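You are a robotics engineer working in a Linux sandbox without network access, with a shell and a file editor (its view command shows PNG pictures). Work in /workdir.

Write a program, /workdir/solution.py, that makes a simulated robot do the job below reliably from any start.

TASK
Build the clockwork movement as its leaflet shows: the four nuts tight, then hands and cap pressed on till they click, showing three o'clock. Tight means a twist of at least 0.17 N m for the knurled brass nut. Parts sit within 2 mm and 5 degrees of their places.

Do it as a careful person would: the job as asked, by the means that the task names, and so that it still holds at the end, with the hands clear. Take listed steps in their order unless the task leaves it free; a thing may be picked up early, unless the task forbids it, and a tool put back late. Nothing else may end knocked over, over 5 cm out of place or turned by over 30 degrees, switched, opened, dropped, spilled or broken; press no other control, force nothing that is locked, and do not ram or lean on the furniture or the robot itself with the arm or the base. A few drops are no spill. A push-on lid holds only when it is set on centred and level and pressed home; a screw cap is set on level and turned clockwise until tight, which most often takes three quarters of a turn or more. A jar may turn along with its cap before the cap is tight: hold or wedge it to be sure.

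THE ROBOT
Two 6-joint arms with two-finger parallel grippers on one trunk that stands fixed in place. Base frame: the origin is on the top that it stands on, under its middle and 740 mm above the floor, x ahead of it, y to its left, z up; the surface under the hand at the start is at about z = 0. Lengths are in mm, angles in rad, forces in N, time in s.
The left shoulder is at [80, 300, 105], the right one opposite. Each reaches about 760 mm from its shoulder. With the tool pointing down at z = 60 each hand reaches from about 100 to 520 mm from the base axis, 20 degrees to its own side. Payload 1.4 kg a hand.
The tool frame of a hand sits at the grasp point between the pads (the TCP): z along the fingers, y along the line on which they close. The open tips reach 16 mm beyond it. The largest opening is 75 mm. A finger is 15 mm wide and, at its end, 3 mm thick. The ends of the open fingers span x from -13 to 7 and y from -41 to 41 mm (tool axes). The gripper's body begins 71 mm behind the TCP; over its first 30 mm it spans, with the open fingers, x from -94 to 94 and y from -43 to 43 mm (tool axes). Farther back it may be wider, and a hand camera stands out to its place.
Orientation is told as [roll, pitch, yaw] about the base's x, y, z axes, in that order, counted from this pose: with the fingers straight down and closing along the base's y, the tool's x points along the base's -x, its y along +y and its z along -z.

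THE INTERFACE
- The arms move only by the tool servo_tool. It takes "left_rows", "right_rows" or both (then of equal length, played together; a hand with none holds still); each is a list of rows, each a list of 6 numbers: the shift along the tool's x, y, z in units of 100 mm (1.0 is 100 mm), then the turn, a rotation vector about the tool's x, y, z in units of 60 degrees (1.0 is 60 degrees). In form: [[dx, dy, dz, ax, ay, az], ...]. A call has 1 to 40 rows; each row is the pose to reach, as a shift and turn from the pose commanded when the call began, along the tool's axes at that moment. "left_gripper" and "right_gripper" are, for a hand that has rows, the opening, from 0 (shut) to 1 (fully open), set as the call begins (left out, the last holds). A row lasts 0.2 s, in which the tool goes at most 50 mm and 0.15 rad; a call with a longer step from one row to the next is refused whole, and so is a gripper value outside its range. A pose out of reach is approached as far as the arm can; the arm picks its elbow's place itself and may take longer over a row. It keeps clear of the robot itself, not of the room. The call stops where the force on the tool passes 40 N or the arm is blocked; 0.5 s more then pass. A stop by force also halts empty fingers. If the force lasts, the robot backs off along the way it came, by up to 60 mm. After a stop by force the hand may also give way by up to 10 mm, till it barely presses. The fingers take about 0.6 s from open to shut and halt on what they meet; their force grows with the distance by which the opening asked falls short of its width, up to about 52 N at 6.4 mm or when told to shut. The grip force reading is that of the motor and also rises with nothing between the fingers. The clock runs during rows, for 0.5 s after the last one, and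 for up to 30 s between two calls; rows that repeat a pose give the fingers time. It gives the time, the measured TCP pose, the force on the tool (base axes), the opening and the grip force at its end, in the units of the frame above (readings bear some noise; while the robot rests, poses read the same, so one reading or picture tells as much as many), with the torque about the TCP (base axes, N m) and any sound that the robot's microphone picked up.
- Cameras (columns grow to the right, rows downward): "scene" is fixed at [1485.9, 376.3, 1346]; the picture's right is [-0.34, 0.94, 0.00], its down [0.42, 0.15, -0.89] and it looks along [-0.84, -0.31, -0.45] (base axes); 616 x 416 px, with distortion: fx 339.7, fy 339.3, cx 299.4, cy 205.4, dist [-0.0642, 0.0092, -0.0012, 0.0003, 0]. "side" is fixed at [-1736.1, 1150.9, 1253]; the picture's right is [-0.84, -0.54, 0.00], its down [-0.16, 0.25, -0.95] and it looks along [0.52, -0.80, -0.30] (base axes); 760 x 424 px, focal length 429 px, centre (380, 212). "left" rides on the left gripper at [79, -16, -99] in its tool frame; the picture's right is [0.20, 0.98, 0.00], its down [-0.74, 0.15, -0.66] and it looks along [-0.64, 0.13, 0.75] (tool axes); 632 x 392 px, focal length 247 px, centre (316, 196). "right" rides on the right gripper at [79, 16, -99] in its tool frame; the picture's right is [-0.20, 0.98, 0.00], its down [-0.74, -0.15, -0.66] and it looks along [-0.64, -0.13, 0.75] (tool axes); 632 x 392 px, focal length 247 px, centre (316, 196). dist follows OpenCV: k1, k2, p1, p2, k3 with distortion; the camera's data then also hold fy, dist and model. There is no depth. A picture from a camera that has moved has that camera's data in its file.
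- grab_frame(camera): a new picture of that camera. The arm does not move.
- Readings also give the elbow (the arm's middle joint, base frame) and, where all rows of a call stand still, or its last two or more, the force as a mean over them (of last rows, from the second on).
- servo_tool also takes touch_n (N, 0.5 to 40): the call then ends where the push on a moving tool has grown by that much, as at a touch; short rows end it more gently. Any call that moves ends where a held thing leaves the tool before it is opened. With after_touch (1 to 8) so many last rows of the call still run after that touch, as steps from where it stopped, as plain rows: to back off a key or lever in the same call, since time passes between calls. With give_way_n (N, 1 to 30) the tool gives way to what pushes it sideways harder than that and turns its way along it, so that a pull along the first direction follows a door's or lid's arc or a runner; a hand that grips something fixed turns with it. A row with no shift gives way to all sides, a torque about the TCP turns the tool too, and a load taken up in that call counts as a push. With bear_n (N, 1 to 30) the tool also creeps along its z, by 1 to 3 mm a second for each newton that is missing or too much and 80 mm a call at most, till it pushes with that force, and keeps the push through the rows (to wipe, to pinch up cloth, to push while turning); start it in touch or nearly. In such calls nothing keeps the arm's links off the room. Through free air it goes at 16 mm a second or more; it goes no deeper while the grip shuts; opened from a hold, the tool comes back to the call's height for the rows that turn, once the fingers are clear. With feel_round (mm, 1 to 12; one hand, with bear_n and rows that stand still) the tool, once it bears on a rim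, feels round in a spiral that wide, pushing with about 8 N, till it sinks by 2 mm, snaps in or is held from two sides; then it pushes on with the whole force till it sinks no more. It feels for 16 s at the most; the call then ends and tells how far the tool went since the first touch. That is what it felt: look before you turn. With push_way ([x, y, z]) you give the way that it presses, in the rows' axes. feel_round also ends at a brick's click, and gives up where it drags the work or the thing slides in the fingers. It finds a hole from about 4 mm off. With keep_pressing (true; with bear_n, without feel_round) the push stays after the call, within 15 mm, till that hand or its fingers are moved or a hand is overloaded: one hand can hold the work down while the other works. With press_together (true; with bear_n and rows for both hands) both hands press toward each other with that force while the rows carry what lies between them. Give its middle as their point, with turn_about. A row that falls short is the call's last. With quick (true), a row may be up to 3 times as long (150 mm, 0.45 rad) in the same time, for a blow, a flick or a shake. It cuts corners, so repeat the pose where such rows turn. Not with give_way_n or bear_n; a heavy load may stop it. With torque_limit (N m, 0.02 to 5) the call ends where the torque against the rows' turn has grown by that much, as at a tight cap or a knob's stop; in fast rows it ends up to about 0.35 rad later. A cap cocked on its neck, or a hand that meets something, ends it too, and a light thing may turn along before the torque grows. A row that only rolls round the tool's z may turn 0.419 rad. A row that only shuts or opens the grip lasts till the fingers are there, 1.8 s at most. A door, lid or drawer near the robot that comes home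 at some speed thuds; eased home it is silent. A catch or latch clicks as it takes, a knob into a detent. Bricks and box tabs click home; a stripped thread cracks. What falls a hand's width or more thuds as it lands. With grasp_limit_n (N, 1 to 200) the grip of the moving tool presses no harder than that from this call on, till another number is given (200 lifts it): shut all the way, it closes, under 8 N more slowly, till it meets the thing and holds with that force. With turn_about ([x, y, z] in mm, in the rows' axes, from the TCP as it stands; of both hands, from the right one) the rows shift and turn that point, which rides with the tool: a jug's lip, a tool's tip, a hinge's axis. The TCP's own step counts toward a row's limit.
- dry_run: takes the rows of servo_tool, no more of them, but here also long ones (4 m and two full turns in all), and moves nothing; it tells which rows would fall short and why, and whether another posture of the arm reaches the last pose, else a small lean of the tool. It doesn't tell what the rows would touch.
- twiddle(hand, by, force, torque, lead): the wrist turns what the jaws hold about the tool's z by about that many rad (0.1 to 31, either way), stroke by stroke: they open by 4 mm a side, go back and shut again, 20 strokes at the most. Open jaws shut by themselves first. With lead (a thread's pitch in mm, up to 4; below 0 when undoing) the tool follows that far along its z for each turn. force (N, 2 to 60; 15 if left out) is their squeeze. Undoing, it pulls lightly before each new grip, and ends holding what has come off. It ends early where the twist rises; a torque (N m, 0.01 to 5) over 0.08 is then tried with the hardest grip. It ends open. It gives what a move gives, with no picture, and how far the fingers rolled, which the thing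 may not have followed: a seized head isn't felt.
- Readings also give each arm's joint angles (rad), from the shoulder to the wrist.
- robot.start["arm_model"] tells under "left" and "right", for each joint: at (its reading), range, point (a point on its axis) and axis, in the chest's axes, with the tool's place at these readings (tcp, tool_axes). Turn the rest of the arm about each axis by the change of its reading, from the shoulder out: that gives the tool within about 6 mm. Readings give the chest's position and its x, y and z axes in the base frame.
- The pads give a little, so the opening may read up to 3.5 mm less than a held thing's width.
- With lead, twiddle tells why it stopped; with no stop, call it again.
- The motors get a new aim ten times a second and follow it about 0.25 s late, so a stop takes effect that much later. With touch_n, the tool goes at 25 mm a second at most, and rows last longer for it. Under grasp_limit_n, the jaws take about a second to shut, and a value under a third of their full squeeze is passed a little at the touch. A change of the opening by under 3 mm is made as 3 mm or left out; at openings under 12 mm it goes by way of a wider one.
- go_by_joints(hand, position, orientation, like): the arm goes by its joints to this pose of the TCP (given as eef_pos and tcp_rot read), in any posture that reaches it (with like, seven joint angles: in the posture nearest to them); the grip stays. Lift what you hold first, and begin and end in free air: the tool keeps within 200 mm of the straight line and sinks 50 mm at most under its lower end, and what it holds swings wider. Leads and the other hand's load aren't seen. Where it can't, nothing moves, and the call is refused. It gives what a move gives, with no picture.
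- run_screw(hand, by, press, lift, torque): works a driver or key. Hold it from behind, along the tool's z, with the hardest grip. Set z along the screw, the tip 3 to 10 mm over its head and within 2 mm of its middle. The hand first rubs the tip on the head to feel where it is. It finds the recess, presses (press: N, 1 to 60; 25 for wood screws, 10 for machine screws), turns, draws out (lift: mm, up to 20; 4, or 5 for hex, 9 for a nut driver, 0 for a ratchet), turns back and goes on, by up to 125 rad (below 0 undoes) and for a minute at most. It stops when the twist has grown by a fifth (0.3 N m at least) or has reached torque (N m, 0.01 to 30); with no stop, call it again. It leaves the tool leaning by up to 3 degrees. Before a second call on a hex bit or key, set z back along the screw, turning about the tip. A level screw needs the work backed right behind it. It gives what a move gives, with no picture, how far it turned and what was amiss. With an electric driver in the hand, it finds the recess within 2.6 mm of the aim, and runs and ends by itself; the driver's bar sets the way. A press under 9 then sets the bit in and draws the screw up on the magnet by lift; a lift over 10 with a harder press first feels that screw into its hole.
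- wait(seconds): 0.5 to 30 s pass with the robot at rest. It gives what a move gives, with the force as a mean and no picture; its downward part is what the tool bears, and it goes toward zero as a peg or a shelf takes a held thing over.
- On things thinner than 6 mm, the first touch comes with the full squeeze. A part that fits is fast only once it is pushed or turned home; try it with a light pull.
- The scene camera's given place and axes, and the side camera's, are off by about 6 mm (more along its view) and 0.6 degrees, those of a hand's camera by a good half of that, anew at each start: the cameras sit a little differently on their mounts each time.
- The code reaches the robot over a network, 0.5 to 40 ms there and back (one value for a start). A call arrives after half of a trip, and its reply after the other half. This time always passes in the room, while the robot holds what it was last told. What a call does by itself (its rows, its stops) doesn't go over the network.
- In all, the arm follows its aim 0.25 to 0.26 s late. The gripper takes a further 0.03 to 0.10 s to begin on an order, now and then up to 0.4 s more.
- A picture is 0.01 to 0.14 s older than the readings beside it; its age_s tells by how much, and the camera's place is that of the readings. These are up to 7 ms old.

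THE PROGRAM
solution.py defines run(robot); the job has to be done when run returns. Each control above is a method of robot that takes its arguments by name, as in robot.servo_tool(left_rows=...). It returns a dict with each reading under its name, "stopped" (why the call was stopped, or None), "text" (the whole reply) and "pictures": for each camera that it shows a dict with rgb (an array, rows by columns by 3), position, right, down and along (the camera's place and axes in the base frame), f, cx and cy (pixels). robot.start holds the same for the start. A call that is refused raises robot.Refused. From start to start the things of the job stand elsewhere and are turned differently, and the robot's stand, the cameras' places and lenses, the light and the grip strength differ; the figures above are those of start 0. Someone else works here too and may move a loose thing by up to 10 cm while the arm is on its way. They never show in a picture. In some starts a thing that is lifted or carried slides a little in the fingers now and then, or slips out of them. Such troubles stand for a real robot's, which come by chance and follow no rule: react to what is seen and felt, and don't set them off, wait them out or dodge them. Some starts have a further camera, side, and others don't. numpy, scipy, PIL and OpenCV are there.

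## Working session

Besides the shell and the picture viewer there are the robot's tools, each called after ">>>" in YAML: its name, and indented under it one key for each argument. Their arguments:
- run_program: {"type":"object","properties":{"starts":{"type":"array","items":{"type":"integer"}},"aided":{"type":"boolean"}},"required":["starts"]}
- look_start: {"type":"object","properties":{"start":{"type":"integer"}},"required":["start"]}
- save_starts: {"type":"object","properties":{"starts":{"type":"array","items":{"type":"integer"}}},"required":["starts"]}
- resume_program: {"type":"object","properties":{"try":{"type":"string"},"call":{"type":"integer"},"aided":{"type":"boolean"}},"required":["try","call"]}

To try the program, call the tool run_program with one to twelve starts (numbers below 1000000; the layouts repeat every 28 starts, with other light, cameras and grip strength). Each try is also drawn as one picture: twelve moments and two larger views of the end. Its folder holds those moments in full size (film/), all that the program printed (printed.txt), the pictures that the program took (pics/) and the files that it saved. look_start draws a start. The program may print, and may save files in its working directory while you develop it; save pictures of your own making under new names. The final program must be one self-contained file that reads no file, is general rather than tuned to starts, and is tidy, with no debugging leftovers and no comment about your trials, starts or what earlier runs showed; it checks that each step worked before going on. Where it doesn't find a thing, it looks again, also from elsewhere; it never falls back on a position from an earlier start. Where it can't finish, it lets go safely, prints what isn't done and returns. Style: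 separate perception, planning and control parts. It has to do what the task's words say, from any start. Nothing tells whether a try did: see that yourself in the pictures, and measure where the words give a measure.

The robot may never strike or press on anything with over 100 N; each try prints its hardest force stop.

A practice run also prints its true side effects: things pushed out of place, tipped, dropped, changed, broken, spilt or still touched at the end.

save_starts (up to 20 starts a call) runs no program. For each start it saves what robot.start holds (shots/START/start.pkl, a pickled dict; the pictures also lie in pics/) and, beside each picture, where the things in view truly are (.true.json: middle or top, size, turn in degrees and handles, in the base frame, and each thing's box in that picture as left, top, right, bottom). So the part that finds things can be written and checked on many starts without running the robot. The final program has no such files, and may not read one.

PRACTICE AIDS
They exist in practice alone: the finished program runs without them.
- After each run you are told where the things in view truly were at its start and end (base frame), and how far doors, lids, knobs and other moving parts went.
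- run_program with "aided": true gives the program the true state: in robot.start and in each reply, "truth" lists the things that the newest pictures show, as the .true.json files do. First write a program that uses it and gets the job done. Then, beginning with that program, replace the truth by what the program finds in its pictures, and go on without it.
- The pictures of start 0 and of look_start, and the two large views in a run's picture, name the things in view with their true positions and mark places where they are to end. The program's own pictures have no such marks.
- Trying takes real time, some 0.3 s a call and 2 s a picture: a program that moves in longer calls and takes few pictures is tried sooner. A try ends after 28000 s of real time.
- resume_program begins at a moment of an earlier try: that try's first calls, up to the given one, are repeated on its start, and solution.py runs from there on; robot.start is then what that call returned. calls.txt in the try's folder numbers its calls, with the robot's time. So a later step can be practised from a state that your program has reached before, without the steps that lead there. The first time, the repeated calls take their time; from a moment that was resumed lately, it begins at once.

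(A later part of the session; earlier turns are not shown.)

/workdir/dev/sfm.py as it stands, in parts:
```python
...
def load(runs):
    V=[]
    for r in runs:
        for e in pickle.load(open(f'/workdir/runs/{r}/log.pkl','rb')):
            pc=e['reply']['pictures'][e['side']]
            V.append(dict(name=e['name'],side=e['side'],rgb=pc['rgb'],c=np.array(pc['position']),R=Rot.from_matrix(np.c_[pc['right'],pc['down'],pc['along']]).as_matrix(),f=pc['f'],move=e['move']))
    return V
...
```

```bash
cd /workdir/dev; cat src/15_parts* src/20_fit*
```

```text
# The kit. Each part's frame lies under its middle hole as it is to be fitted:
# x toward XII, z up. Heights of places are counted from the table.

PLATE_TOP, PIN_TOP, ARBOR_TOP = 21.0, 74.0, 118.0
PILLAR_TOP, STUD_TOP, FRAME_THICKNESS = 76.3, 93.0, 3.0
PINS = {"great wheel": (-48.8, 0), "minute wheel": (0, 0), "small wheel": (27.7, 27.25),
        "escape wheel": (48, 0), "anchor": (82, 0)}
STUDS = rectangle(80, 52)
TUBE_RADIUS, TUBE_LENGTH = 6.3, 54.0


def back_plate_shape():
    shape = Shape(5.0)
    shape.outline(rectangle(108, 78), foot=0.5)
    shape.outline(rectangle(107, 76.6), top=17.5)
    shape.outline(rectangle(96, 65), top=PLATE_TOP)
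    shape.block((108, 78), 0, 16.5)
    shape.block((96, 65), 10, PLATE_TOP)
    shape.step = 3.5
    for at in PINS.values():
        top = ARBOR_TOP if at == (0, 0) else PIN_TOP
        shape.rod([(PLATE_TOP + 1, 2.4), (top - 4, 2.4), (top - 1, 1.5)], at)
    for at in STUDS:
        shape.rod([(PLATE_TOP, 7.8), (39.6, 4.1), (48.3, 6.9), (60.9, 4.2), (PILLAR_TOP, 8)], at)
        shape.circle(7.8, PLATE_TOP, -Z, at)
        shape.circle(8, PILLAR_TOP, Z, at)
        shape.cylinder(2.6, PILLAR_TOP, STUD_TOP, at)
    return shape


def tube_shape(bare_from, bare_to):
    """The steel tube of a wheel or the anchor, covered between these heights."""
    shape = Shape(2.0)
    shape.rod([(0, TUBE_RADIUS), (bare_to, TUBE_RADIUS)])
    shape.rod([(bare_from, TUBE_RADIUS), (TUBE_LENGTH - 0.5, TUBE_RADIUS)])
    shape.circle(TUBE_RADIUS, 0, -Z)
    shape.circle(TUBE_RADIUS - 0.2, TUBE_LENGTH)
    shape.circle(2.45, TUBE_LENGTH, hole=True)
    shape.drum(TUBE_RADIUS, 0, TUBE_LENGTH)
    return shape


def wheel_shape(spokes, inner, outer, top, barrel=0.0):
    shape = tube_shape(top + 4, max(top - 16, 2))
    collar, half_spoke = 9.5, 2.1
    shape.circle(collar, top + 0.9)
    shape.drum(collar, top - 3, top + 1)
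    shape.drum(barrel, 0, top - 4)
    shape.ring(inner, outer, top - 3, top)
    shape.step = 3.0
    shape.circle(outer, top)
    for first in np.arange(spokes) * 2 * np.pi / spokes - np.pi / 2:
        def arc(radius, count):
            inset = np.arcsin(half_spoke / radius)
            return polar(radius, first + np.linspace(inset, 2 * np.pi / spokes - inset, count))
        window = [arc(collar, 2)[0], *arc(inner, 8), arc(collar, 2)[1]]
        for a, b in zip(window, window[1:]):
            shape.line((*a, top), (*b, top), Z, Z)
        shape.bar(polar(8, first), polar(inner, first), 2 * half_spoke, top - 3, top)
    return shape


def anchor_shape():
    foot, top = 32.5, 36.9
    shape = tube_shape(top, foot)
    arm = [(2, 6.9), (-9.1, 28), (-23.6, 25.6), (-29.6, 21.2), (-12.7, 22.7), (-3.6, 5.5)]
    for side in (1, -1):
        shape.outline([(x, side * y) for x, y in arm][::side], top, foot)
        shape.bar((-0.5, side * 5), (-10.5, side * 25.3), 4.8, foot, top)
        shape.bar((-10.5, side * 25.3), (-26, side * 23), 4, foot, top)
    return shape


def front_plate_shape():
    shape, top = Shape(4.5), FRAME_THICKNESS
    for side in (1, -1):
        shape.outline(rectangle(89, 8, (0, side * 52)), top, 0)
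        shape.block((89, 8), 0, top, (0, side * 52))
        shape.block((7, 44), 0, top, (side * 80, 0))
        for z, face in ((top, Z), (0, -Z)):
            shape.line((side * 87, -44, z), (side * 87, 44, z), X * side, face)
            for half in (1, -1):
                shape.line((side * 73, half * 5, z), (side * 73, half * 44, z), -X * side, face)
                shape.line((side * 6, half * 9, z), (side * 6, half * 44, z), X * side, face)
                shape.line((side * 9, half * 5, z), (side * 73, half * 5, z), Y * half, face)
        shape.rod([(top, 2), (10, 2)], (0, side * 52))
    shape.block((73, 5), 0, top)
    shape.block((6, 44), 0, top)
    for at in STUDS:
        shape.circle(3.3, top, Z, at, hole=True)
    shape.step = 2.5
    shape.cylinder(10.2, top, 13.8, bore=2.55)
    return shape


def dial_shape():
    inner, outer, foot, top = 41.6, 62.0, 8.5, 11.0
    shape = Shape(5.0)
    shape.circle(outer, top)
    shape.circle(outer, foot, -Z)
    shape.circle(inner, top, hole=True)
    shape.ring(inner, outer, foot, top, pieces=20)
    shape.step = 1.2
    for side in (1, -1):
        shape.line((62.5, side * 7.4, 10.6), (71, side * 0.8, 10.6), Z, Z)
        shape.drum(5.4, 0, foot, (0, side * 52))
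        shape.drum(3.5, 0, foot, (side * 52, 0))
    return shape


def hand_shape(hub, neck, widest, half_width, length):
    shape, level = Shape(1.5), 2.0
    shape.cylinder(hub, 0, 8, bore=2.25)
    side = [(hub, 1.6), (neck, 1.7), (widest, half_width), (length, 0.2)]
    for a, b in zip(side, side[1:]):
        for sign in (1, -1):
            shape.line((a[0], sign * a[1], level), (b[0], sign * b[1], level), Z, Z)
    shape.bar((0, 0), (length - 3, 0), 3.2, level - 1, level)
    shape.bar((widest - 2, 0), (widest + 4, 0), 1.4 * half_width, level - 1, level)
    return shape


def nut_shape():
    shape = Shape(1.5)
    shape.cylinder(12.1, 3.2, 13, bore=2.9)
    return shape


def cap_shape():
    shape = Shape(1.2)
    shape.rod([(0, 6.75), (8.8, 6.75), (10.1, 6.45)])
    shape.circle(6.75, 0, -Z)
    shape.circle(6.45, 10.1)
    return shape


@dataclass(eq=False)
class Kind:
    name: str
    shape: Shape
    colour: str
    face: float          # height of the face by which it is found
    rest: float          # height at which it waits
    symmetry: int        # like positions in a turn; 0 for a round part

    def __post_init__(self):
        self.skin = self.shape.edges[::max(1, len(self.shape.edges) // 70), :3]
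        self.radius = np.linalg.norm(self.shape.edges[:, :2], axis=1).max()
        self.height = max(self.shape.drums[:, 4].max(), self.shape.edges[:, 2].max())
        self.bulk = np.hypot(self.radius, self.height)
        balls = np.r_[self.shape.rods[:, :4], self.shape.edges[:, :4] * [1, 1, 1, 0]]
        self.balls = balls[np.unique(np.rint(balls / 3.5), axis=0, return_index=True)[1]]


BACK_PLATE = Kind("back plate", back_plate_shape(), "brass", PLATE_TOP, 0, 1)
WHEELS = [Kind("great wheel", wheel_shape(6, 35, 40.2, 15, barrel=19), "brass", 15, 10, 6),
          Kind("minute wheel", wheel_shape(5, 25, 30.2, 22), "brass", 22, 10, 5),
          Kind("small wheel", wheel_shape(4, 20, 25.2, 29), "brass", 29, 10, 4),
          Kind("escape wheel", wheel_shape(3, 14, 17.6, 36), "brass", 36, 10, 3),
          Kind("anchor", anchor_shape(), "blue", 36.9, 10, 1)]
FRONT_PLATE = Kind("front plate", front_plate_shape(), "brass", FRAME_THICKNESS, 14, 2)
DIAL = Kind("dial", dial_shape(), "white", 11, 0, 1)
NUT = Kind("nut", nut_shape(), "brass", 13, 0, 0)
HOUR_HAND = Kind("hour hand", hand_shape(7.8, 26, 30, 5.8, 41.3), "blue", 2, 0, 1)
MINUTE_HAND = Kind("minute hand", hand_shape(6.8, 43.5, 47, 3.1, 58.5), "blue", 2, 0, 1)
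CAP = Kind("cap", cap_shape(), "brass", 10, 0, 0)
KIT = [BACK_PLATE, FRONT_PLATE, DIAL, *WHEELS, MINUTE_HAND, HOUR_HAND, NUT, NUT, NUT, NUT, CAP]

# The gripper in its tool frame. A finger's sections, from the tip: z, x of the side
# toward the camera, x of the far side, and y of its two faces from half the opening.
FINGER = [(14.3, 6.2, -5.6, 0.0, 2.5), (-12.5, 6.2, -29.0, 0.6, 7.3), (-48.0, 6.2, -61.0, 3.0, 22.1)]
FULL_OPENING, TIP = 75.0, 15.5


def finger_corners(opening, side):
    """Per section: the inner and outer corner toward the camera, then the far ones."""
    return np.array([[(x, side * (opening / 2 + y), z)
                      for x, y in ((near, inner), (near, outer), (far, inner + 3), (far, inner))]
                     for z, near, far, inner, outer in FINGER])


def open_fingers_shape(opening):
    shape = Shape(2.0)
    for side in (1, -1):
        tip, knee, root = finger_corners(opening, side)
        for a, b in ((tip[0], tip[1]), (tip[0], tip[3]), (tip[1], knee[1]), (tip[3], knee[3]),
                     (knee[1], root[1]), (knee[3], (knee[3] + root[3]) / 2)):
            shape.line(a, b, X, X)
    return shape


def gripper_hulls(opening):
    """Convex pieces of the gripper that its own camera sees."""
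    hulls = [np.array([(x, y, z) for x in (-40, 14) for z in (-56, -95)
                       for y in np.array([-1, 1]) * max(opening / 2 + 26, 33)])]
    for side in (1, -1):
        tip, knee, root = finger_corners(opening, side)
        hulls += [np.r_[tip, knee], np.r_[knee, root], np.r_[root, root + (0, side * 3, -14)]]
    return hulls
# =============================================================================
# Perception: fitting a shape to a picture
# =============================================================================

ORIENTATIONS = 8


class Picture:
    """A hand camera's picture with its colour edges, sorted by their direction."""

    def __init__(self, data):
        self.focal, self.centre = data["f"], np.array([data["cx"], data["cy"]]) - 0.5
        self.rgb = np.ascontiguousarray(data["rgb"][..., :3])
        if "dist" in data:
            def lens(focal_y):
                return np.array([[self.focal, 0, self.centre[0]],
                                 [0, focal_y, self.centre[1]], [0, 0, 1]])
            self.rgb = cv2.undistort(self.rgb, lens(data["fy"]), np.array(data["dist"]),
                                     None, lens(self.focal))
        self.height, self.width = self.rgb.shape[:2]
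        self.lab = cv2.cvtColor(self.rgb.astype(np.float32) / 255, cv2.COLOR_RGB2LAB)
        smooth = cv2.GaussianBlur(self.lab * np.float32([1, 1.2, 1.2]), (0, 0), 0.6)
        self.slope_x = cv2.Scharr(smooth, cv2.CV_32F, 1, 0) / 32
        self.slope_y = cv2.Scharr(smooth, cv2.CV_32F, 0, 1) / 32
        self.blind = np.zeros((self.height, self.width), np.uint8)
        self.evidence_maps = {}

    def project(self, points):
        depth = np.maximum(points[..., 2:], 1.0)
        return points[..., :2] / depth * self.focal + self.centre

    def sees(self, pixels, margin=4):
        column, row = np.moveaxis(np.rint(pixels).astype(int), -1, 0)
        inside = ((column >= margin) & (column < self.width - margin)
                  & (row >= margin) & (row < self.height - margin))
        return inside & (self.blind[row * inside, column * inside] == 0)

    def read(self, image, pixels):
        grid = np.asarray(pixels, np.float32)
        values = cv2.remap(image, grid.reshape(len(grid), -1, 2), None, cv2.INTER_CUBIC,
                           borderMode=cv2.BORDER_REPLICATE)
        return values.reshape(grid.shape[:-1] + image.shape[2:])

    @staticmethod
    def edge_strength(slope_x, slope_y, nx, ny):
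        """Colour change across an edge, less part of the change along it."""
        across = np.linalg.norm(slope_x * nx + slope_y * ny, axis=-1)
        along = np.linalg.norm(slope_y * nx - slope_x * ny, axis=-1)
        return np.maximum(across - 0.8 * along, 0)

    def evidence(self, pixels, normals, blur):
        """How well edges with these normals are borne out within about `blur` pixels."""
        if blur not in self.evidence_maps:
            maps = []
            for angle in np.arange(ORIENTATIONS) * np.pi / ORIENTATIONS:
                strength = self.edge_strength(self.slope_x, self.slope_y,
                                              np.float32(np.cos(angle)), np.float32(np.sin(angle)))
                level = strength ** 2 / (strength ** 2 + 9)
                size = 2 * (blur // 2) + 1
                level = cv2.dilate(level, np.ones((size, size)))
                maps.append(cv2.GaussianBlur(level, (0, 0), 0.6 * blur))
            maps = np.array(maps)
            maps -= 0.5 * maps.mean(0)
            self.evidence_maps[blur] = maps
        angle = np.arctan2(normals[..., 1], normals[..., 0])
        layer = np.rint(angle * ORIENTATIONS / np.pi).astype(int) % ORIENTATIONS
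        column, row = np.moveaxis(np.rint(pixels).astype(int), -1, 0)
        return self.evidence_maps[blur][layer, row.clip(0, self.height - 1),
                                        column.clip(0, self.width - 1)]

    def edges_near(self, pixels, normals, reach):
        """Offsets along the normals, and strengths, of the edges near some pixels."""
        offsets = np.arange(-reach, reach + 0.1, 0.5)
        grid = pixels[:, None] + offsets[:, None] * normals[:, None]
        sideways = (normals[:, ::-1] * [-1, 1])[:, None]
        slopes = [sum(self.read(image, grid + k * sideways) for k in (-1, 0, 1)) / 3
                  for image in (self.slope_x, self.slope_y)]
        strength = self.edge_strength(*slopes, normals[:, :1, None], normals[:, 1:, None])
        before, here, after = strength[:, :-2], strength[:, 1:-1], strength[:, 2:]
        peak = (here > before) & (here >= after)
        fine = 0.25 * (after - before) / np.maximum(2 * here - before - after, 1e-6)
        return offsets[1:-1] + fine * peak, peak * here ** 2 / (here ** 2 + 4)


@dataclass
class Outline:
    """The visible edge points of a shape at one pose, as a picture shows them."""
    pixels: np.ndarray
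    normals: np.ndarray
    motion: np.ndarray   # change of each pixel with the shape's twist


@dataclass
class Fit:
    """A shape's fitted pose, and its twist from the expected one as the filter takes it."""
    frame: np.ndarray
    information: np.ndarray
    pull: np.ndarray     # information times twist
    support: float       # share of the visible edge points that the picture bears out
    count: int

    def blur(self, noise):
        damping = np.linalg.inv(np.eye(6) + self.information @ noise)
        self.information, self.pull = damping @ self.information, damping @ self.pull

    def surprise(self, doubt):
        """The squared distance from the expectation, in standard deviations."""
        information = self.information + np.linalg.inv(spread(30, 0.3))
        twist = np.linalg.solve(information, self.pull)
        return twist @ np.linalg.solve(np.eye(6) + information @ doubt, self.pull)


def visible_points(picture, camera, shape, frame, others):
    eye = carry(inverse(frame), camera[:3, 3])
    local, tangents = shape.contours(eye)
    points, tangents = carry(frame, local), tangents @ frame[:3, :3].T
    seen = carry(inverse(camera), points)
    keep = (seen[:, 2] > 25) & picture.sees(picture.project(seen))
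    keep[keep] = ~shape.hides(local[keep], eye, -0.6)
    for other, other_frame in others:
        back = inverse(other_frame)
        keep[keep] = ~other.hides(carry(back, points[keep]), carry(back, camera[:3, 3]), -0.1)
    return points[keep], tangents[keep]


def trace(picture, camera, shape, frame, others=()):
    points, tangents = visible_points(picture, camera, shape, frame, others)
    seen = carry(inverse(camera), points)
    lens = np.zeros((len(seen), 2, 3))
    lens[:, 0, 0] = lens[:, 1, 1] = 1
    lens[:, :, 2] = -seen[:, :2] / seen[:, 2:]
    lens = (lens * picture.focal / seen[:, 2:, None]) @ camera[:3, :3].T
    along = unit(np.einsum("nij,nj->ni", lens, tangents))
    swing = np.cross((points - frame[:3, 3])[:, None], lens)
    return Outline(picture.project(seen), along[:, ::-1] * [1, -1],
                   np.concatenate([lens, swing], axis=2))


def rough_twist(picture, outline, covariance, reach):
    """The twist under the prior that best lays an outline on edges, by random search."""
    rng = np.random.default_rng(0)
    some = rng.permutation(len(outline.pixels))[:260]
    pixels, normals, motion = outline.pixels[some], outline.normals[some], outline.motion[some]
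    gram = np.einsum("nij,nik->jk", motion, motion) / len(some)
    prior = np.linalg.inv(covariance)
    scatter = np.linalg.inv(prior + gram / reach ** 2)
    best = np.zeros((1, 6))
    while True:
        size = np.sqrt(np.trace(gram @ scatter))
        blur = 1 if size < 3.5 else 2 if size < 7 else 4
        draws = rng.standard_normal((900, 6)) @ np.linalg.cholesky(scatter).T
        twists = np.r_[best, best[np.arange(900) % len(best)] + draws]
        moved = pixels + np.einsum("nij,kj->kni", motion, twists)
        score = 60 * picture.evidence(moved, normals, blur).mean(1)
        score -= 0.5 * np.einsum("ki,ij,kj->k", twists, prior, twists)
        best = twists[np.argsort(-score)[:12]]
        if size < 1.5:
            return best[0]
        scatter = np.linalg.inv(2 * np.linalg.inv(scatter) + 2 * gram / size ** 2)


def fit_shape(picture, camera, shape, frame, covariance, others=(), reach=10.0):
    """Refines a shape's pose, known to this covariance, on a picture's edges."""
    outline = trace(picture, camera, shape, frame, others)
    if len(outline.pixels) < 10:
        return Fit(frame, np.zeros((6, 6)), np.zeros(6), 0.0, 0)
    prior = np.linalg.inv(covariance)
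    fitted = nudged(frame, rough_twist(picture, outline, covariance, reach))
    for blur in (1.5, 1.0, 0.7, 0.6):
        outline = trace(picture, camera, shape, fitted, others)
        count = len(outline.pixels)
        if count < 10:
            return Fit(frame, np.zeros((6, 6)), np.zeros(6), 0.0, 0)
        offsets, strengths = picture.edges_near(outline.pixels, outline.normals, 2 + 1.5 * blur)
        slope = np.einsum("ni,nij->nj", outline.normals, outline.motion)
        trust = 1 / (0.4 ** 2 * (1 + count / 40))
        drift, step = twist_between(frame, fitted), np.zeros(6)
        for _ in range(6):
            match = strengths * np.exp(-0.5 * ((offsets - (slope @ step)[:, None]) / blur) ** 2)
            total = match.sum(1)
            weight = trust * total / (total + 0.25)
            target = (match * offsets).sum(1) / (total + 1e-9)
            information = slope.T @ (weight[:, None] * slope)
            pull = slope.T @ (weight * target) + information @ drift
            step = np.linalg.solve(information + prior, pull) - drift
        fitted = nudged(fitted, step)
    return Fit(fitted, information, pull, float(match.max(1).mean()), count)


def dial_face(picture, camera, frame, angles):
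    """The colours of the band of numerals at these angles, and whether they are in view."""
    radii = np.linspace(46.5, 54.5, 9)
    level = radii[:, None] * polar(1, angles)[..., None, :]
    points = np.concatenate([level, np.full(level.shape[:-1] + (1,), 11.0)], -1)
    pixels = picture.project(carry(inverse(camera) @ frame, points))
    return picture.read(picture.lab, pixels).mean(-2), picture.sees(pixels).all(-1)


def angle_of_twelve(picture, camera, frame):
    """Where the dial's red numeral lies from its assumed place, or None."""
    angles = np.radians(np.arange(-180, 180, 2))
    colours, seen = dial_face(picture, camera, frame, angles)
    if seen.sum() < 40:
        return None
    redness = (colours[:, 1] - np.median(colours[seen, 1])) * seen
    redness = sum(np.roll(redness, k) for k in range(-2, 3)) / 5
    return angles[redness.argmax()] if redness.max() > 6 else None


def turn_of_numerals(picture, camera, frame):
    """The dial's small turn from its assumed yaw, and from how many numerals."""
    window, offset, count = np.radians(np.arange(-10, 10.1, 0.5)), 0.0, 0
    for _ in range(3):
        angles = offset + np.arange(12)[:, None] * np.pi / 6 + window
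        colours, seen = dial_face(picture, camera, frame, angles)
        light = colours[seen.all(1), :, 0]
        paper = np.linspace(light[:, :5].max(1), light[:, -5:].max(1), len(window), axis=1)
        ink = np.maximum(paper - light - 1.5, 0)
        ink = ink[ink.max(1, initial=0) > 3]
        count = len(ink)
        if count < 3:
            return 0.0, 0
        offset += np.median(ink @ window / ink.sum(1))
    return offset, count
```

```bash
cd /workdir/dev; cat src/35_world* src/40_scene*; cat hook.py x1.py sum.sh lg.sh
```

```text
# =============================================================================
# Perception: one estimate of the arms' errors and the parts' poses (a Kalman filter)
# =============================================================================

def transport(origin, point):
    """Turns a twist about one point into the same twist about another."""
    matrix = np.eye(6)
    matrix[:3, 3:] = -skew(point - origin)
    return matrix


def axes_of(frame):
    return np.kron(np.eye(2), frame[:3, :3])


class Belief:
    """The joint covariance of all that is estimated; each owner has a slice of it."""

    def __init__(self):
        self.covariance = np.zeros((0, 0))
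        self.owners = []

    def enrol(self, owner, covariance):
        size = len(self.covariance)
        owner.slot = slice(size, size + len(covariance))
        self.covariance = np.pad(self.covariance, (0, len(covariance)))
        self.covariance[owner.slot, owner.slot] = covariance
        self.owners.append(owner)

    def blank(self):
        return np.zeros((6, len(self.covariance)))

    def doubt(self, slopes):
        return slopes @ self.covariance @ slopes.T

    def redefine(self, slot, slopes, noise):
        """The errors in a slot become this mix of the present errors, plus noise."""
        rows, own = slopes @ self.covariance, self.doubt(slopes) + noise
        self.covariance[slot], self.covariance[:, slot] = rows, rows.T
        self.covariance[slot, slot] = own

    def loosen(self, owner, noise):
        self.covariance[owner.slot, owner.slot] += noise

    def learn(self, slopes, information, pull):
        """Takes in a measured twist, given as its information and information * twist."""
        reach = self.covariance @ slopes.T
        gain = reach @ np.linalg.inv(np.eye(6) + information @ slopes @ reach)
        change = gain @ pull
        self.covariance -= gain @ information @ reach.T
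        self.covariance = (self.covariance + self.covariance.T) / 2
        for owner in self.owners:
            owner.correct(change[owner.slot])
        return change


class Tool:
    """Where a tool truly is. Each joint has an offset, sags under load and wanders."""

    OFFSET = np.full(6, 0.03)
    SAG = np.radians([0, 0.04, 0.06, 0.4, 0.75, 0.3])
    SAG_DOUBT = np.radians([0.001, 0.04, 0.04, 0.25, 0.4, 0.5])
    WANDER = np.array([1.6, 1.2, 1.4, 2.0, 2.0, 2.5]) * 1e-3
    parent = None

    def __init__(self, belief, linkage):
        self.belief, self.linkage = belief, linkage
        self.errors = np.r_[np.zeros(6), self.SAG, np.zeros(6)]
        self.joints = linkage.at.copy()
        self.loads = linkage.loads(self.joints)
        belief.enrol(self, np.diag(np.r_[self.OFFSET, self.SAG_DOUBT, self.WANDER] ** 2))

    def correct(self, change):
        self.errors += change

    def deviation(self, loads):
        return self.errors[:6] + self.errors[6:12] * loads + self.errors[12:]

    def follow(self, joints):
        """Takes a new reading; the wander is forgotten with the way that was gone."""
        kept = np.exp(-0.02 - np.linalg.norm(joints - self.joints) / 0.6)
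        self.joints, self.loads = joints, self.linkage.loads(joints)
        slot, slopes = slice(self.slot.stop - 6, self.slot.stop), self.belief.blank()
        slopes[:, slot] = kept * np.eye(6)
        self.errors[12:] *= kept
        self.belief.redefine(slot, slopes, np.diag((1 - kept ** 2) * self.WANDER ** 2))

    def true_joints(self):
        return self.joints + self.deviation(self.loads)

    def as_read(self, true_joints):
        return true_joints - self.deviation(self.linkage.loads(true_joints))

    @property
    def frame(self):
        return self.linkage.tool_at(self.true_joints())

    def slopes(self):
        motion, slopes = self.linkage.motion(self.true_joints())[1], self.belief.blank()
        slopes[:, self.slot] = np.c_[motion, motion * self.loads, motion]
        return slopes


class Body:
    """A part or a camera: on the table (no parent), on a tool or on another part."""

    def __init__(self, belief, kind, local, covariance, parent=None):
        self.belief, self.kind, self.local, self.parent = belief, kind, local, parent
        self.sightings, self.lost = 0, False
        belief.enrol(self, covariance)

    def correct(self, change):
        self.local = nudged(self.local, change)

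    @property
    def frame(self):
        return self.parent.frame @ self.local if self.parent else self.local

    def slopes(self):
        if self.parent is None:
            slopes = self.belief.blank()
            slopes[:, self.slot] = np.eye(6)
            return slopes
        base = self.parent.frame
        slopes = transport(base[:3, 3], (base @ self.local)[:3, 3]) @ self.parent.slopes()
        slopes[:, self.slot] += axes_of(base)
        return slopes

    def hand_over(self, parent, noise):
        """From now on it moves with another parent; the noise is in the room's axes."""
        frame, slopes, axes = self.frame, self.slopes(), np.eye(6)
        if parent:
            slopes, axes = relative_slopes(self, parent), axes_of(parent.frame).T
        self.parent, self.local = parent, inverse(parent.frame) @ frame if parent else frame
        self.belief.redefine(self.slot, axes @ slopes, axes @ noise @ axes.T)

    def reset(self, parent, local, covariance):
        self.parent, self.local = parent, local
        self.belief.redefine(self.slot, self.belief.blank(), covariance)

    def state(self):
        return self.parent, self.local, self.belief.covariance.copy()

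    def restore(self, state):
        self.parent, self.local, self.belief.covariance = state

    def loosen(self, noise):
        axes = axes_of(self.parent.frame).T if self.parent else np.eye(6)
        self.belief.loosen(self, axes @ noise @ axes.T)


def relative_slopes(body, other):
    """How the errors move a body as seen from another."""
    return body.slopes() - transport(other.frame[:3, 3], body.frame[:3, 3]) @ other.slopes()
# =============================================================================
# Perception: finding and following the parts
# =============================================================================

WORK_AREA = np.array([[60.0, -420.0], [560.0, 470.0]])
GRID = 1.5


class Shot:
    """A picture from a hand that has not moved since."""

    def __init__(self, hand, data):
        self.hand, self.picture, self.opening = hand, Picture(data), hand.opening
        self.mask_gripper()

    def paint(self, mask, points):
        seen = carry(inverse(self.hand.camera.frame), points)
        pixels = self.picture.project(seen[seen[:, 2] > 8]).clip(-3000, 3000)
        if len(pixels) > 2:
            cv2.fillConvexPoly(mask, cv2.convexHull(np.rint(pixels).astype(np.int32)), 1)

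    def mask_gripper(self):
        mask = np.zeros_like(self.picture.blind)
        for hull in gripper_hulls(self.opening):
            self.paint(mask, carry(self.hand.tool.frame, hull))
        self.picture.blind = cv2.dilate(mask, np.ones((5, 5)))


def colour_map(picture, colour):
    """How much each pixel looks like brass, blued steel or white enamel, from 0 to 1."""
    rgb = picture.rgb.astype(np.float32) + 4
    red, green, blue = np.moveaxis(rgb / rgb.sum(-1, keepdims=True), -1, 0)
    if colour == "brass":
        return np.clip((green - blue - 0.11) / 0.14, 0, 1)
    if colour == "blue":
        return np.clip((blue - red + 0.08) / 0.3, 0, 1)
    return np.clip(rgb.min(-1) / 90 - 0.9, 0, 1)


def stencils(kind):
    """For each yaw, the part's face and a band round it, as masks on the grid."""
    half = int((kind.radius + 8) / GRID)
    x, y = np.meshgrid(*[np.arange(-half, half + 1) * GRID] * 2)
    gap = kind.shape.distance(np.stack([x, y, np.full_like(x, kind.face - 0.45)], -1))
    masks = np.float32(gap < 0), np.float32((gap > 2.5) & (gap < 8))
    period = 2 * np.pi / max(kind.symmetry, 1)
    count = int(np.ceil(period * min(kind.radius, 55) / 7)) if kind.symmetry and kind is not DIAL else 1
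    for yaw in np.arange(count) * period / count:
        spin = cv2.getRotationMatrix2D((half, half), -np.degrees(yaw), 1)
        yield yaw, [cv2.warpAffine(mask, spin, mask.shape) / mask.sum() for mask in masks]


def candidates(picture, camera, kind, rest, taken):
    """Likely poses of a part that lies flat at this height, by its colour and outline."""
    area = WORK_AREA
    low = np.maximum(area[0], camera[:2, 3] - 330) - kind.radius
    high = np.minimum(area[1], camera[:2, 3] + 330) + kind.radius
    if np.any(high - low < 2 * kind.radius + 10):
        return []
    x, y = np.meshgrid(np.arange(low[0], high[0], GRID), np.arange(low[1], high[1], GRID))
    points = np.stack([x, y, np.full_like(x, rest + kind.face)], -1)
    seen = carry(inverse(camera), points)
    pixels = picture.project(seen).clip(-9, 9999)
    valid = np.float32(picture.sees(pixels) & (picture.read(taken, pixels) == 0) & (seen[..., 2] > 40))
    colour = picture.read(colour_map(picture, kind.colour), pixels) * valid
    best, yaws = np.zeros(x.shape), np.zeros(x.shape)
    for yaw, masks in stencils(kind):
        (face, face_seen), (band, band_seen) = [
            [cv2.filter2D(image, -1, mask, borderType=cv2.BORDER_CONSTANT) for image in (colour, valid)]
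            for mask in masks]
        score = face / (face_seen + 0.02) - band / (band_seen + 0.02)
        score *= (face_seen > 0.7) & (band_seen > 0.55)
        yaws[score > best] = yaw
        best = np.maximum(best, score)
    best[np.any((points[..., :2] < area[0]) | (points[..., :2] > area[1]), axis=-1)] = 0
    found = []
    while len(found) < 5 and best.max() > 0.25:
        peak = np.unravel_index(best.argmax(), best.shape)
        found.append((best[peak], flat(x[peak], y[peak], rest, yaws[peak])))
        best[np.hypot(x - x[peak], y - y[peak]) < kind.radius + 6] = 0
    return found


class Scene:
    """The parts of the kit and what the hand cameras tell about them."""

    ON_TABLE = spread((40, 40, 0.3), (0.003, 0.003, 0.3))
    NUDGED = spread((6, 6, 1), (0.005, 0.005, 0.12))
    SLID = spread(4, 0.12)

    def __init__(self, belief):
        self.belief = belief
        self.parts = [Body(belief, kind, np.eye(4), np.zeros((6, 6))) for kind in KIT]
        self.plate = self.parts[0]

    def of_kind(self, kind):
        return [part for part in self.parts if part.kind is kind]

    @property
    def known(self):
        return [part for part in self.parts
                if part.sightings and (part.parent is not self.plate or self.plate.sightings)]

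    def forget(self, part):
        """A part is no longer where it was thought to be."""
        part.reset(None, part.frame, self.ON_TABLE)
        part.sightings, part.lost = 0, True

    def calibrate_mount(self, shot):
        """Learns how the camera sits on the gripper from its view of the open fingers."""
        tool, camera = shot.hand.tool, shot.hand.camera
        slopes, shot.picture.blind[:] = relative_slopes(tool, camera), 0
        fit = self.sight(shot, open_fingers_shape(shot.opening), 50, tool.frame,
                         self.belief.doubt(slopes) + spread(1, 0.002), [], 25)
        if fit.support > 0.5:
            self.belief.learn(slopes, fit.information, fit.pull)
        shot.mask_gripper()
        return fit.support > 0.5

    def sight(self, shot, shape, size, frame, search, others, reach):
        camera = shot.hand.camera.frame
        fit = fit_shape(shot.picture, camera, shape, frame, search, others, reach)
        if shape is DIAL.shape and fit.support > 0.4:
            offset, count = turn_of_numerals(shot.picture, camera, fit.frame)
            about_axis = np.r_[0, 0, 0, fit.frame[:3, 2]]
            trust = count / 0.012 ** 2
            fit.information += trust * np.outer(about_axis, about_axis)
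            fit.pull += trust * about_axis * (about_axis @ twist_between(frame, fit.frame) + offset)
        ray = frame[:3, 3] - camera[:3, 3]
        blur = 0.08 + 0.15 * np.linalg.norm(ray) / shot.picture.focal
        noise = spread(blur, blur / size)
        noise[:3, :3] += np.outer(ray, ray) * (blur / size) ** 2
        fit.blur(noise)
        return fit

    def sight_part(self, shot, part, search, reach):
        eye, frame = shot.hand.camera.frame[:3, 3], part.frame
        ray, others = frame[:3, 3] - eye, []
        for other in self.known:
            other_frame = other.frame
            offset = other_frame[:3, 3] - eye
            aside = np.linalg.norm(offset - np.clip(offset @ ray / (ray @ ray), 0, 1) * ray)
            if other is not part and aside < other.kind.bulk + part.kind.bulk:
                others.append((other.kind.shape, other_frame))
        return self.sight(shot, part.kind.shape, part.kind.radius, frame, search, others, reach)

    def in_view(self, shot, part):
        """The share of a part that lies in the picture, near enough to be measured."""
        seen = carry(inverse(shot.hand.camera.frame) @ part.frame, part.kind.skin)
        near = (seen[:, 2] > 25) & (np.linalg.norm(seen, axis=1) < 300 + part.kind.radius)
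        return np.mean(near & shot.picture.sees(shot.picture.project(seen)))

    def observe(self, shot, part, least=0.42):
        """Measures a part where it is expected. Tells whether it was there."""
        for _ in range(3):
            slopes = relative_slopes(part, shot.hand.camera)
            doubt = self.belief.doubt(slopes)
            fit = self.sight_part(shot, part, 1.5 * doubt + spread(0.7, 0.004), 14)
            part.last = fit, fit.surprise(doubt)  #D
            if fit.support < least or fit.count < 20 or fit.surprise(doubt) > 45:
                return False
            if self.absorb(part, slopes, fit):
                break
        return True

    def observe_near(self, shot, part):
        """Measures a part that may have been nudged or has slid in the fingers."""
        before = part.state()
        part.loosen(self.SLID if isinstance(part.parent, Tool) else self.NUDGED)
        if self.observe(shot, part, 0.52):
            return True
        part.restore(before)
        return False

    def absorb(self, part, slopes, fit):
        """Takes a fit in. After a long step the doubt stays, for a second look."""
        covariance = self.belief.covariance.copy()
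        twist = slopes @ self.belief.learn(slopes, fit.information, fit.pull)
        part.sightings += 1
        if np.linalg.norm(twist[:3]) < 8 and np.linalg.norm(twist[3:5]) < 0.02:
            return True
        self.belief.covariance = covariance
        return False

    def search(self, shot, part):
        """Looks all over a picture for a part that lies flat. Tells whether it is there."""
        kind, camera, picture = part.kind, shot.hand.camera, shot.picture
        before = part.state()
        taken = np.zeros(picture.blind.shape, np.uint8)
        for other in self.known:
            if part not in (other, other.parent) and other.kind.colour == kind.colour:
                shot.paint(taken, carry(other.frame, other.kind.skin))
        trials = []
        rests = {kind.rest, 0} if part.lost else {kind.rest}
        for score, frame in sum((candidates(picture, camera.frame, kind, rest, taken)
                                 for rest in rests), []):
            yaws = [0, np.pi] if kind is BACK_PLATE else [0]
            if kind is DIAL:
                yaws = {angle_of_twelve(picture, camera.frame, frame)} - {None}
            for yaw in yaws:
                part.reset(None, frame @ flat(0, 0, 0, yaw), self.ON_TABLE)
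                ray = unit(frame[:3, 3] - camera.frame[:3, 3])
                hint = np.zeros((6, 6))
                hint[:3, :3], hint[5, 5] = (np.eye(3) - np.outer(ray, ray)) / 3 ** 2, 1 / 0.07 ** 2
                doubt = self.belief.doubt(relative_slopes(part, camera)) + spread(0.7, 0.004)
                fit = self.sight_part(shot, part, np.linalg.inv(np.linalg.inv(doubt) + hint), 20)
                trials.append((fit.support + 0.3 * score, score, part.local, fit))
        self.trials = trials  #D
        trials = [t for t in trials if t[0] > 0.66 and t[3].support > 0.45 and t[3].count >= 20]
        if not trials:
            part.restore(before)
            return False
        _, _, frame, fit = max(trials, key=lambda trial: trial[0])
        part.reset(None, frame, self.ON_TABLE)
        if not self.absorb(part, relative_slopes(part, camera), fit):
            self.observe(shot, part)
        return True

# ---------------------------------------------------------------- development harness
import pickle, time, sys, glob, traceback
np.set_printoptions(precision=2, suppress=True, linewidth=220)
class Spy:
    def __init__(s, robot, n=0):
        s._r = robot; s.start = robot.start; s.Refused = robot.Refused; s.n = n; s.log = []
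    def __getattr__(s, name):
        f = getattr(s._r, name)
        def call(**kw):
            r = f(**kw); s.n += 1
            s.log.append((s.n, name, kw, {k: v for k, v in r.items() if k != 'pictures'}))
            return r
        return call
class _P(pickle.Pickler):
    def persistent_id(s, o):
        if isinstance(o, Spy): return ('robot', '')
        if isinstance(o, Kind): return ('kind', o.name)
        if isinstance(o, (Shot,)): return ('none', '')
        if isinstance(o, dict) and 'pictures' in o: return ('reply', {k: v for k, v in o.items() if k != 'pictures'})
        if isinstance(o, type) and globals().get(o.__name__) is o and o.__module__ == Kind.__module__: return ('class', o.__name__)
def _new(c): return object.__new__(c)
def _red(s, o):
    if type(o).__module__ == Kind.__module__ and hasattr(o, '__dict__') and not isinstance(o, type): return (object.__new__, (type(o),), o.__dict__)
    return NotImplemented
_P.reducer_override = _red
def save_state(job, name):
    with open('ck_%s.pkl' % name, 'wb') as f: _P(f).dump((job.robot.n, job))
    log('CKPT', name, 'call', job.robot.n)
def load_state(path, robot):
    spy = Spy(robot) if robot else None
    class U(pickle.Unpickler):
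        def persistent_load(s, p):
            return {'robot': lambda: spy, 'kind': lambda: [k for k in KIT if k.name == p[1]][0], 'none': lambda: None, 'reply': lambda: p[1], 'class': lambda: globals()[p[1]]}[p[0]]()
    n, job = U(open(path, 'rb')).load()
    if spy: spy.n = n
    return job
_LOG = []
def log(*a):
    _LOG.append(' '.join(str(x) for x in a))
    with open('log.txt', 'a') as f: f.write(_LOG[-1] + '\n')
def tw(t): return '[%5.1f %5.1f %5.1f |%5.1f %5.1f %5.1f]' % (*t[:3], *np.degrees(t[3:]))
def overlay_shot(scene, shot, name):
    im = cv2.resize(shot.picture.rgb, None, fx=2, fy=2, interpolation=cv2.INTER_CUBIC); cam = shot.hand.camera.frame
    for k, p in enumerate(scene.known):
        o = trace(shot.picture, cam, p.kind.shape, p.frame, [(q.kind.shape, q.frame) for q in scene.known if q is not p and np.linalg.norm(q.frame[:3, 3] - p.frame[:3, 3]) < q.kind.bulk + p.kind.bulk + 50])
        for x, y in np.rint(o.pixels * 2 + 0.5).astype(int): im[y, x] = im[y, x - 1] = im[y - 1, x] = [(0, 255, 255), (255, 0, 255), (0, 255, 0), (255, 0, 0)][scene.parts.index(p) % 4]
    cv2.imwrite(name + '.jpg', im[::-1, ::-1, ::-1], [cv2.IMWRITE_JPEG_QUALITY, 92])
def finish(job):
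    pickle.dump(job.robot.log, open('calls.pkl', 'wb'))
KEYS = ['stopped', 'text', 'time_s', 'chest position', 'chest axes', 'head pan, tilt', 'taken', 'pictures', 'arm_model', 'truth']
def extras(reply): return [(k, v) for k, v in reply.items() if k not in KEYS and k[:4] not in ('left', 'righ', 'stop')]
_LAG = []
def note_call(hand):
    _LAG.append((hand.side, hand.aim.copy(), hand.tool.joints.copy(), hand.reading('contact_force'), hand.reading('moment'), hand.reply['stopped']))
    e = extras(hand.reply)
    if e or (hand.reply['stopped'] and 'torque grew' not in hand.reply['stopped']): log('      ! call', hand.robot.n, hand.reply['stopped'], e)
_PRE = [None]; _TRUE = {}
def note_before(job, shot):
    import io
    f = io.BytesIO(); _P(f).dump((job.robot.n, job)); _PRE[0] = f.getvalue()
def note_look(job, shot, msg, keep):
    n = job.robot.n
    log('    look', n, shot.hand.side, ' | '.join(msg))
    overlay_shot(job.scene, shot, 'o%03d' % n)
    if keep:
        open('pre%03d.pkl' % n, 'wb').write(_PRE[0]); cv2.imwrite('raw%03d_%s.png' % (n, shot.hand.side), shot.picture.rgb[..., ::-1])
    T = job.robot.log[-1][3].get('truth')
    if T:
        T = T['things'] if isinstance(T, dict) else T
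        ch = []
        for t in T:
            v = (*t['centre'], t['yaw'], t['tilt']); old = _TRUE.setdefault(t['name'], [])
            if 'nut' in t['name']: v = (*v[:3], 0, v[4])
            if old and not any(np.abs(np.subtract(v, o)).max() < 2.5 for o in (old if 'nut' in t['name'] else old[-1:])): ch.append('%s %s' % (t['name'].split()[-2][:5] + t['name'].split()[-1][:2], [int(x) for x in v])); old.append(v)
            if not old or ('nut' in t['name'] and n < 25): old.append(v)
        if ch: log('      true:', *ch)
def report(job, tag, g):
    h = g.hand
    log('   ', tag, job.robot.n, 't %.0f' % h.reply['time_s'], tw(g.offset()), 'F', h.reading('contact_force'), 'w', h.opening)
def finish(job):
    pickle.dump(job.robot.log, open('calls.pkl', 'wb'))
def steps_from(job, first, last=99):
    try:
        for k, step in enumerate(job.steps):
            if first <= k <= last:
                job.carry_out(step); save_state(job, 's%d' % k)
        job.park(); log('FINISHED', [s.fast for s in job.steps[6:]])
    except Exception: log(traceback.format_exc())
    finally: finish(job)
def run(robot):
    job = Job(Spy(robot))
    try: job.survey(); save_state(job, 'survey')
    except Exception: return log(traceback.format_exc())
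    log('missing', [p.kind.name for p in job.scene.parts if not p.sightings])
    steps_from(job, 0)
#!/bin/bash
cd /workdir/runs; for d in $(ls -d $1_*); do echo "== $d"; grep -E "MISHAP|FINISHED|Error|Mishap|missing|  ! call|NEAR|wiggled|pressed" $d/log.txt | grep -v "'snap'" | sed -e 's/look \([0-9]*\).*| NEAR/look \1 NEAR/' | cut -c1-170 | head -${2:-16}; done
#!/bin/bash
cd /workdir/runs; d=$(ls -dt 0* | head -1); echo $d; cat $d/log.txt
```

```bash
cd /workdir; dev/sum.sh 023 30; grep -n "CKPT" runs/023_start108/log.txt | tr '\n' ' '; sed -n '/CKPT s7/,$p' runs/023_start108/log.txt | grep -v stroke | cut -c1-200 | head -60; cat runs/023_start108/calls.txt | sed -n 358,368p | cut -c1-250
```

```text
== 023_start108
missing ['nut']
    look 129 NEAR front plate True 0.59
      ! call 364 stopped in row 32 (right hand): the arm was blocked (arm near the robot's body); the commanded pose is now the measured one []
MISHAP 364 stopped in row 32 (right hand): the arm was blocked (arm near the robot's body); the commanded pose is now the measured one
MISHAP 367 right hand out of reach, approached as far as the arm can
MISHAP 370 right hand out of reach, approached as far as the arm can
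MISHAP 373 right hand out of reach, approached as far as the arm can
MISHAP 376 right hand out of reach, approached as far as the arm can
MISHAP 379 right hand out of reach, approached as far as the arm can
    raise Mishap(f"the {step.kind.name} could not be fitted")
<run_path>.Mishap: the nut could not be fitted
15:CKPT survey call 20 36:CKPT s0 call 39 55:CKPT s1 call 58 74:CKPT s2 call 79 93:CKPT s3 call 99 112:CKPT s4 call 118 134:CKPT s5 call 144 176:CKPT s6 call 203 222:CKPT s7 call 271 261:CKPT s8 call 322 292:CKPT m364 call 364 295:CKPT m367 call 367 298:CKPT m370 call 370 301:CKPT m373 call 373 304:CKPT m376 call 376 307:CKPT m379 call 379 CKPT s7 call 271
nut left gap 8.7 tilt 0.48 score 12.4
    travel 272 spare 2.0 [  4.9  -0.7   6.1 | -0.7  -0.1   1.0]
    look 273 left hour h 0.78/117/18 | nut 0.78/100/3
    settle 275 [-2.  -1.  -4.1] [ 0.4 -0.6  0.1]
    at grip [  0.6   0.8  -0.1 |  0.3   0.1  -0.2]
    width 23.6 [  0.9  -0.1   1.9 |  0.1  -0.0  -0.1]
    look 279 left hour h 0.78/117/8 | nut 0.89/58/1
      true: brassnu [263, -241, 31, 0, 0]
    in tool [  0.2  -0.1   1.3 |  0.3  -0.1  -0.4]
    travel 280 spare 2.0 [ -4.1   2.4  -5.1 | -0.0   0.2  -0.3]
    look 281 left back p 0.58/389/8 | front  0.58/371/3 | minute 0.56/131/9 | great  0.63/173/2 | anchor 0.53/24/9 | !!minute 0.00/0/0 | small  0.48/57/4 | nut 0.64/101/2 | nut 0.75/57/4
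      true: brassnu [296, 113, 106, 0, 1]
    settle 284 [-1.3  0.5  0.8] [-0.3 -0.8  0.2] [-0.4 -0.4 -0. ]
    gate 285 t 722 [  0.1   0.1   0.9 |  0.0  -0.1  -0.1] F [-0.5 -1.   1.6] w 23.6
    lowered 286 t 723 [  0.4  -0.0   0.9 |  0.0  -0.3  -0.1] F [0.5 0.4 5.7] w 23.6
    look 289 left back p 0.57/371/3 | front  0.61/403/1 | minute 0.57/131/10 | great  0.57/164/3 | minute 0.47/50/43 | !!small  0.41/63/2 | !!escape 0.44/14/7 | nut 0.62/54/3 | nut 0.76/100/2
      true: brassnu [301, 112, 94, 0, 0]
    released 289 t 726 [  0.8  -0.2   0.5 | -0.2  -1.0  -0.0] F [ 0.  -0.2 -1. ] w 36.6
    travel 290 spare 1.9 [  0.0   0.5   0.9 | -0.9  -0.0  -0.2]
    look 291 left back p 0.65/253/4 | front  0.60/234/2 | minute 0.66/131/8 | great  0.51/142/1 | minute 0.50/126/1 | !!small  0.39/37/6 | escape 0.45/50/0 | nut 0.59/98/1
    settle 292 [ 0.1 -0.4  1.5]
    look 322 left back p 0.61/279/5 | front  0.60/211/1 | minute 0.66/131/9 | great  0.48/142/1 | minute 0.52/118/4 | escape 0.55/24/1 | nut 0.49/99/1
      true: brassnu [301, 112, 89, 0, 0]
    nut at [-79.8   52.36  80.83] turned 38.2
CKPT s8 call 322
    look 325 right minute 0.74/111/12 | hour h 0.80/116/3
    look 327 right 
    look 329 right back p 0.59/356/4 | front  0.51/196/4 | dial 0.78/179/1 | minute 0.82/133/6 | hour h 0.80/116/5 | cap 0.79/67/5
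    look 331 right back p 0.68/208/8 | front  0.64/468/2 | great  0.46/231/4 | !!minute 0.38/136/6 | nut 0.77/96/2
    look 334 left back p 0.64/417/1 | front  0.57/517/2 | great  0.60/159/0 | nut 0.49/100/6
    look 336 left back p 0.67/276/3 | front  0.62/496/1 | great  0.48/197/4 | nut 0.75/54/3
    look 338 left back p 0.68/183/3 | front  0.62/358/2 | great  0.51/77/1 | anchor 0.50/130/6 | !!minute 0.42/107/3 | small  0.54/119/2 | !!escape 0.42/87/1 | nut 0.83/101/1 | nut 0.69/99/3 | nut 0.6
    look 340 left 
      true: wickpi [462, 485, 66, -90, 2]
    look 343 right dial 0.74/179/1 | minute 0.79/96/8 | hour h 0.81/117/3
      true: wickpi [461, 437, 66, -90, 2]
    look 345 right dial 0.73/151/0 | minute 0.63/132/7 | hour h 0.82/117/3
      true: wickpi [462, 485, 66, -90, 2]
    look 347 right back p 0.56/330/4 | front  0.52/298/2 | minute 0.84/130/8 | hour h 0.76/118/5 | cap 0.79/67/3
      true: wickpi [461, 437, 66, -90, 2]
    look 349 right back p 0.62/224/4 | front  0.66/369/1 | great  0.49/120/3 | nut 0.67/100/1
      true: wickpi [462, 485, 66, -90, 2]
    look 352 left back p 0.64/264/2 | front  0.56/349/2 | great  0.53/185/5 | nut 0.71/77/5
    look 354 left back p 0.71/227/6 | front  0.58/256/2 | minute 0.80/130/5 | great  0.45/82/8
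    look 356 left back p 0.67/147/20 | front  0.59/397/1 | dial 0.78/133/2 | great  0.50/234/2 | anchor 0.55/66/12 | !!minute 0.42/108/1 | small  0.63/76/1 | escape 0.42/24/21 | nut 0.84/97/1 | nut 0.
      true: wickpi [461, 437, 66, -90, 2]
    look 358 left back p 0.70/125/2 | front  0.64/201/6 | anchor 0.52/133/1 | !!minute 0.41/37/1 | small  0.59/129/1 | escape 0.45/86/1 | nut 0.74/97/1
      true: wickpi [462, 485, 66, -90, 2]
    look 361 right 
      true: wickpi [461, 437, 66, -90, 2] wickpi [462, 485, 66, -90, 2]
    look 363 right +nut 0.79
      true: wickpi [461, 437, 66, -90, 2]
nut right gap -21.7 tilt 0.16 score -89.9
      ! call 364 stopped in row 32 (right hand): the arm was blocked (arm near the robot's body); the commanded pose is now the measured one []
MISHAP 364 stopped in row 32 (right hand): the arm was blocked (arm near the robot's body); the commanded pose is now the measured one
CKPT m364 call 364
nut right gap -21.2 tilt 0.16 score -87.8
MISHAP 367 right hand out of reach, approached as far as the arm can
CKPT m367 call 367
358 955.5 s grab_frame
359 959.3 s servo_tool
360 961.8 s servo_tool
361 961.9 s grab_frame
362 966.5 s servo_tool
363 966.6 s grab_frame
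364 975.3 s servo_tool
365 976.6 s servo_tool
366 978.4 s servo_tool
367 981.1 s servo_tool
368 982.3 s servo_tool
```

```bash
cd /workdir; python - <<'P'
import pickle,numpy as np
np.set_printoptions(precision=3,suppress=True,linewidth=200)
s=pickle.load(open('shots/4/start.pkl','rb'))
print(s['arm_model']['right'])
L=pickle.load(open('runs/023_start108/calls.pkl','rb'))
for n,name,kw,r in L:
    if 360<=n<=368:
        print(n,name,r.get('right_joint angles'),r.get('right_eef_pos'),r.get('stopped'),[ (k,v) for k,v in r.items() if 'reach' in k])
P
```

```text
{'at': [0.00733, 0.46147, 0.0, 1.26676, 1.45456, 1.56591, 0.00873], 'range': [[-2.58309, 3.01942], [-1.53589, 2.05949], [0.0, 0.0], [0.03491, 3.05433], [-1.53589, 1.53589], [0.03491, 3.10669], [-2.05949, 2.05949]], 'point': [[60.0, -300.0, -40.9], [80.0, -299.8, 0.0], [80.0, -299.8, 0.0], [197.6, -299.0, 236.4], [448.9, -297.2, 257.2], [485.3, -296.9, 181.7], [444.4, -297.0, 148.0]], 'axis': [[0.0, 0.0, 1.0], [-0.0072, 1.0, 0.0], [0.0, 0.0, 0.0], [-0.0072, 1.0, 0.0], [-0.0072, 1.0, 0.0], [-0.9991, -0.0072, 0.0413], [-0.0414, 0.0046, -0.9991]], 'slides': [False, False, False, False, False, False, False], 'tcp': [395.0, -296.4, 19.0], 'tool_axes': [[-0.9991, 0.0015, 0.0414], [0.0017, 1.0, 0.0045], [-0.0414, 0.0046, -0.9991]]}
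360 servo_tool [-0.206, -0.155, 0.0, 1.749, 1.33, 1.688, -0.419] [284.9, -385.3, 180.1] None []
361 grab_frame None None None []
362 servo_tool [-0.049, -0.25, 0.0, 1.845, 1.274, 1.7, -1.873] [333.0, -376.5, 193.2] None []
363 grab_frame None None None []
364 servo_tool [-0.229, -0.677, 0.0, 2.344, 1.379, 1.712, 0.696] [152.7, -316.8, 102.6] stopped in row 32 (right hand): the arm was blocked (arm near the robot's body); the commanded pose is now the measured one []
365 servo_tool [-0.227, -0.677, 0.0, 2.344, 1.379, 1.712, 0.696] [152.7, -316.7, 102.7] None []
366 servo_tool [-0.239, -0.773, 0.0, 2.234, 1.449, 1.705, 0.688] [154.0, -317.6, 136.9] None []
367 servo_tool [-0.25, -0.773, 0.0, 2.33, 1.403, 1.707, 0.822] [153.4, -314.2, 112.6] None [('right hand out of reach, approached as far as the arm can', "row 3 (row 3: the arm would meet the robot's body; short by 11.0 mm and 0.052 rad)")]
368 servo_tool [-0.257, -0.771, 0.0, 2.33, 1.403, 1.705, 0.82] [153.3, -314.7, 112.4] None []
```

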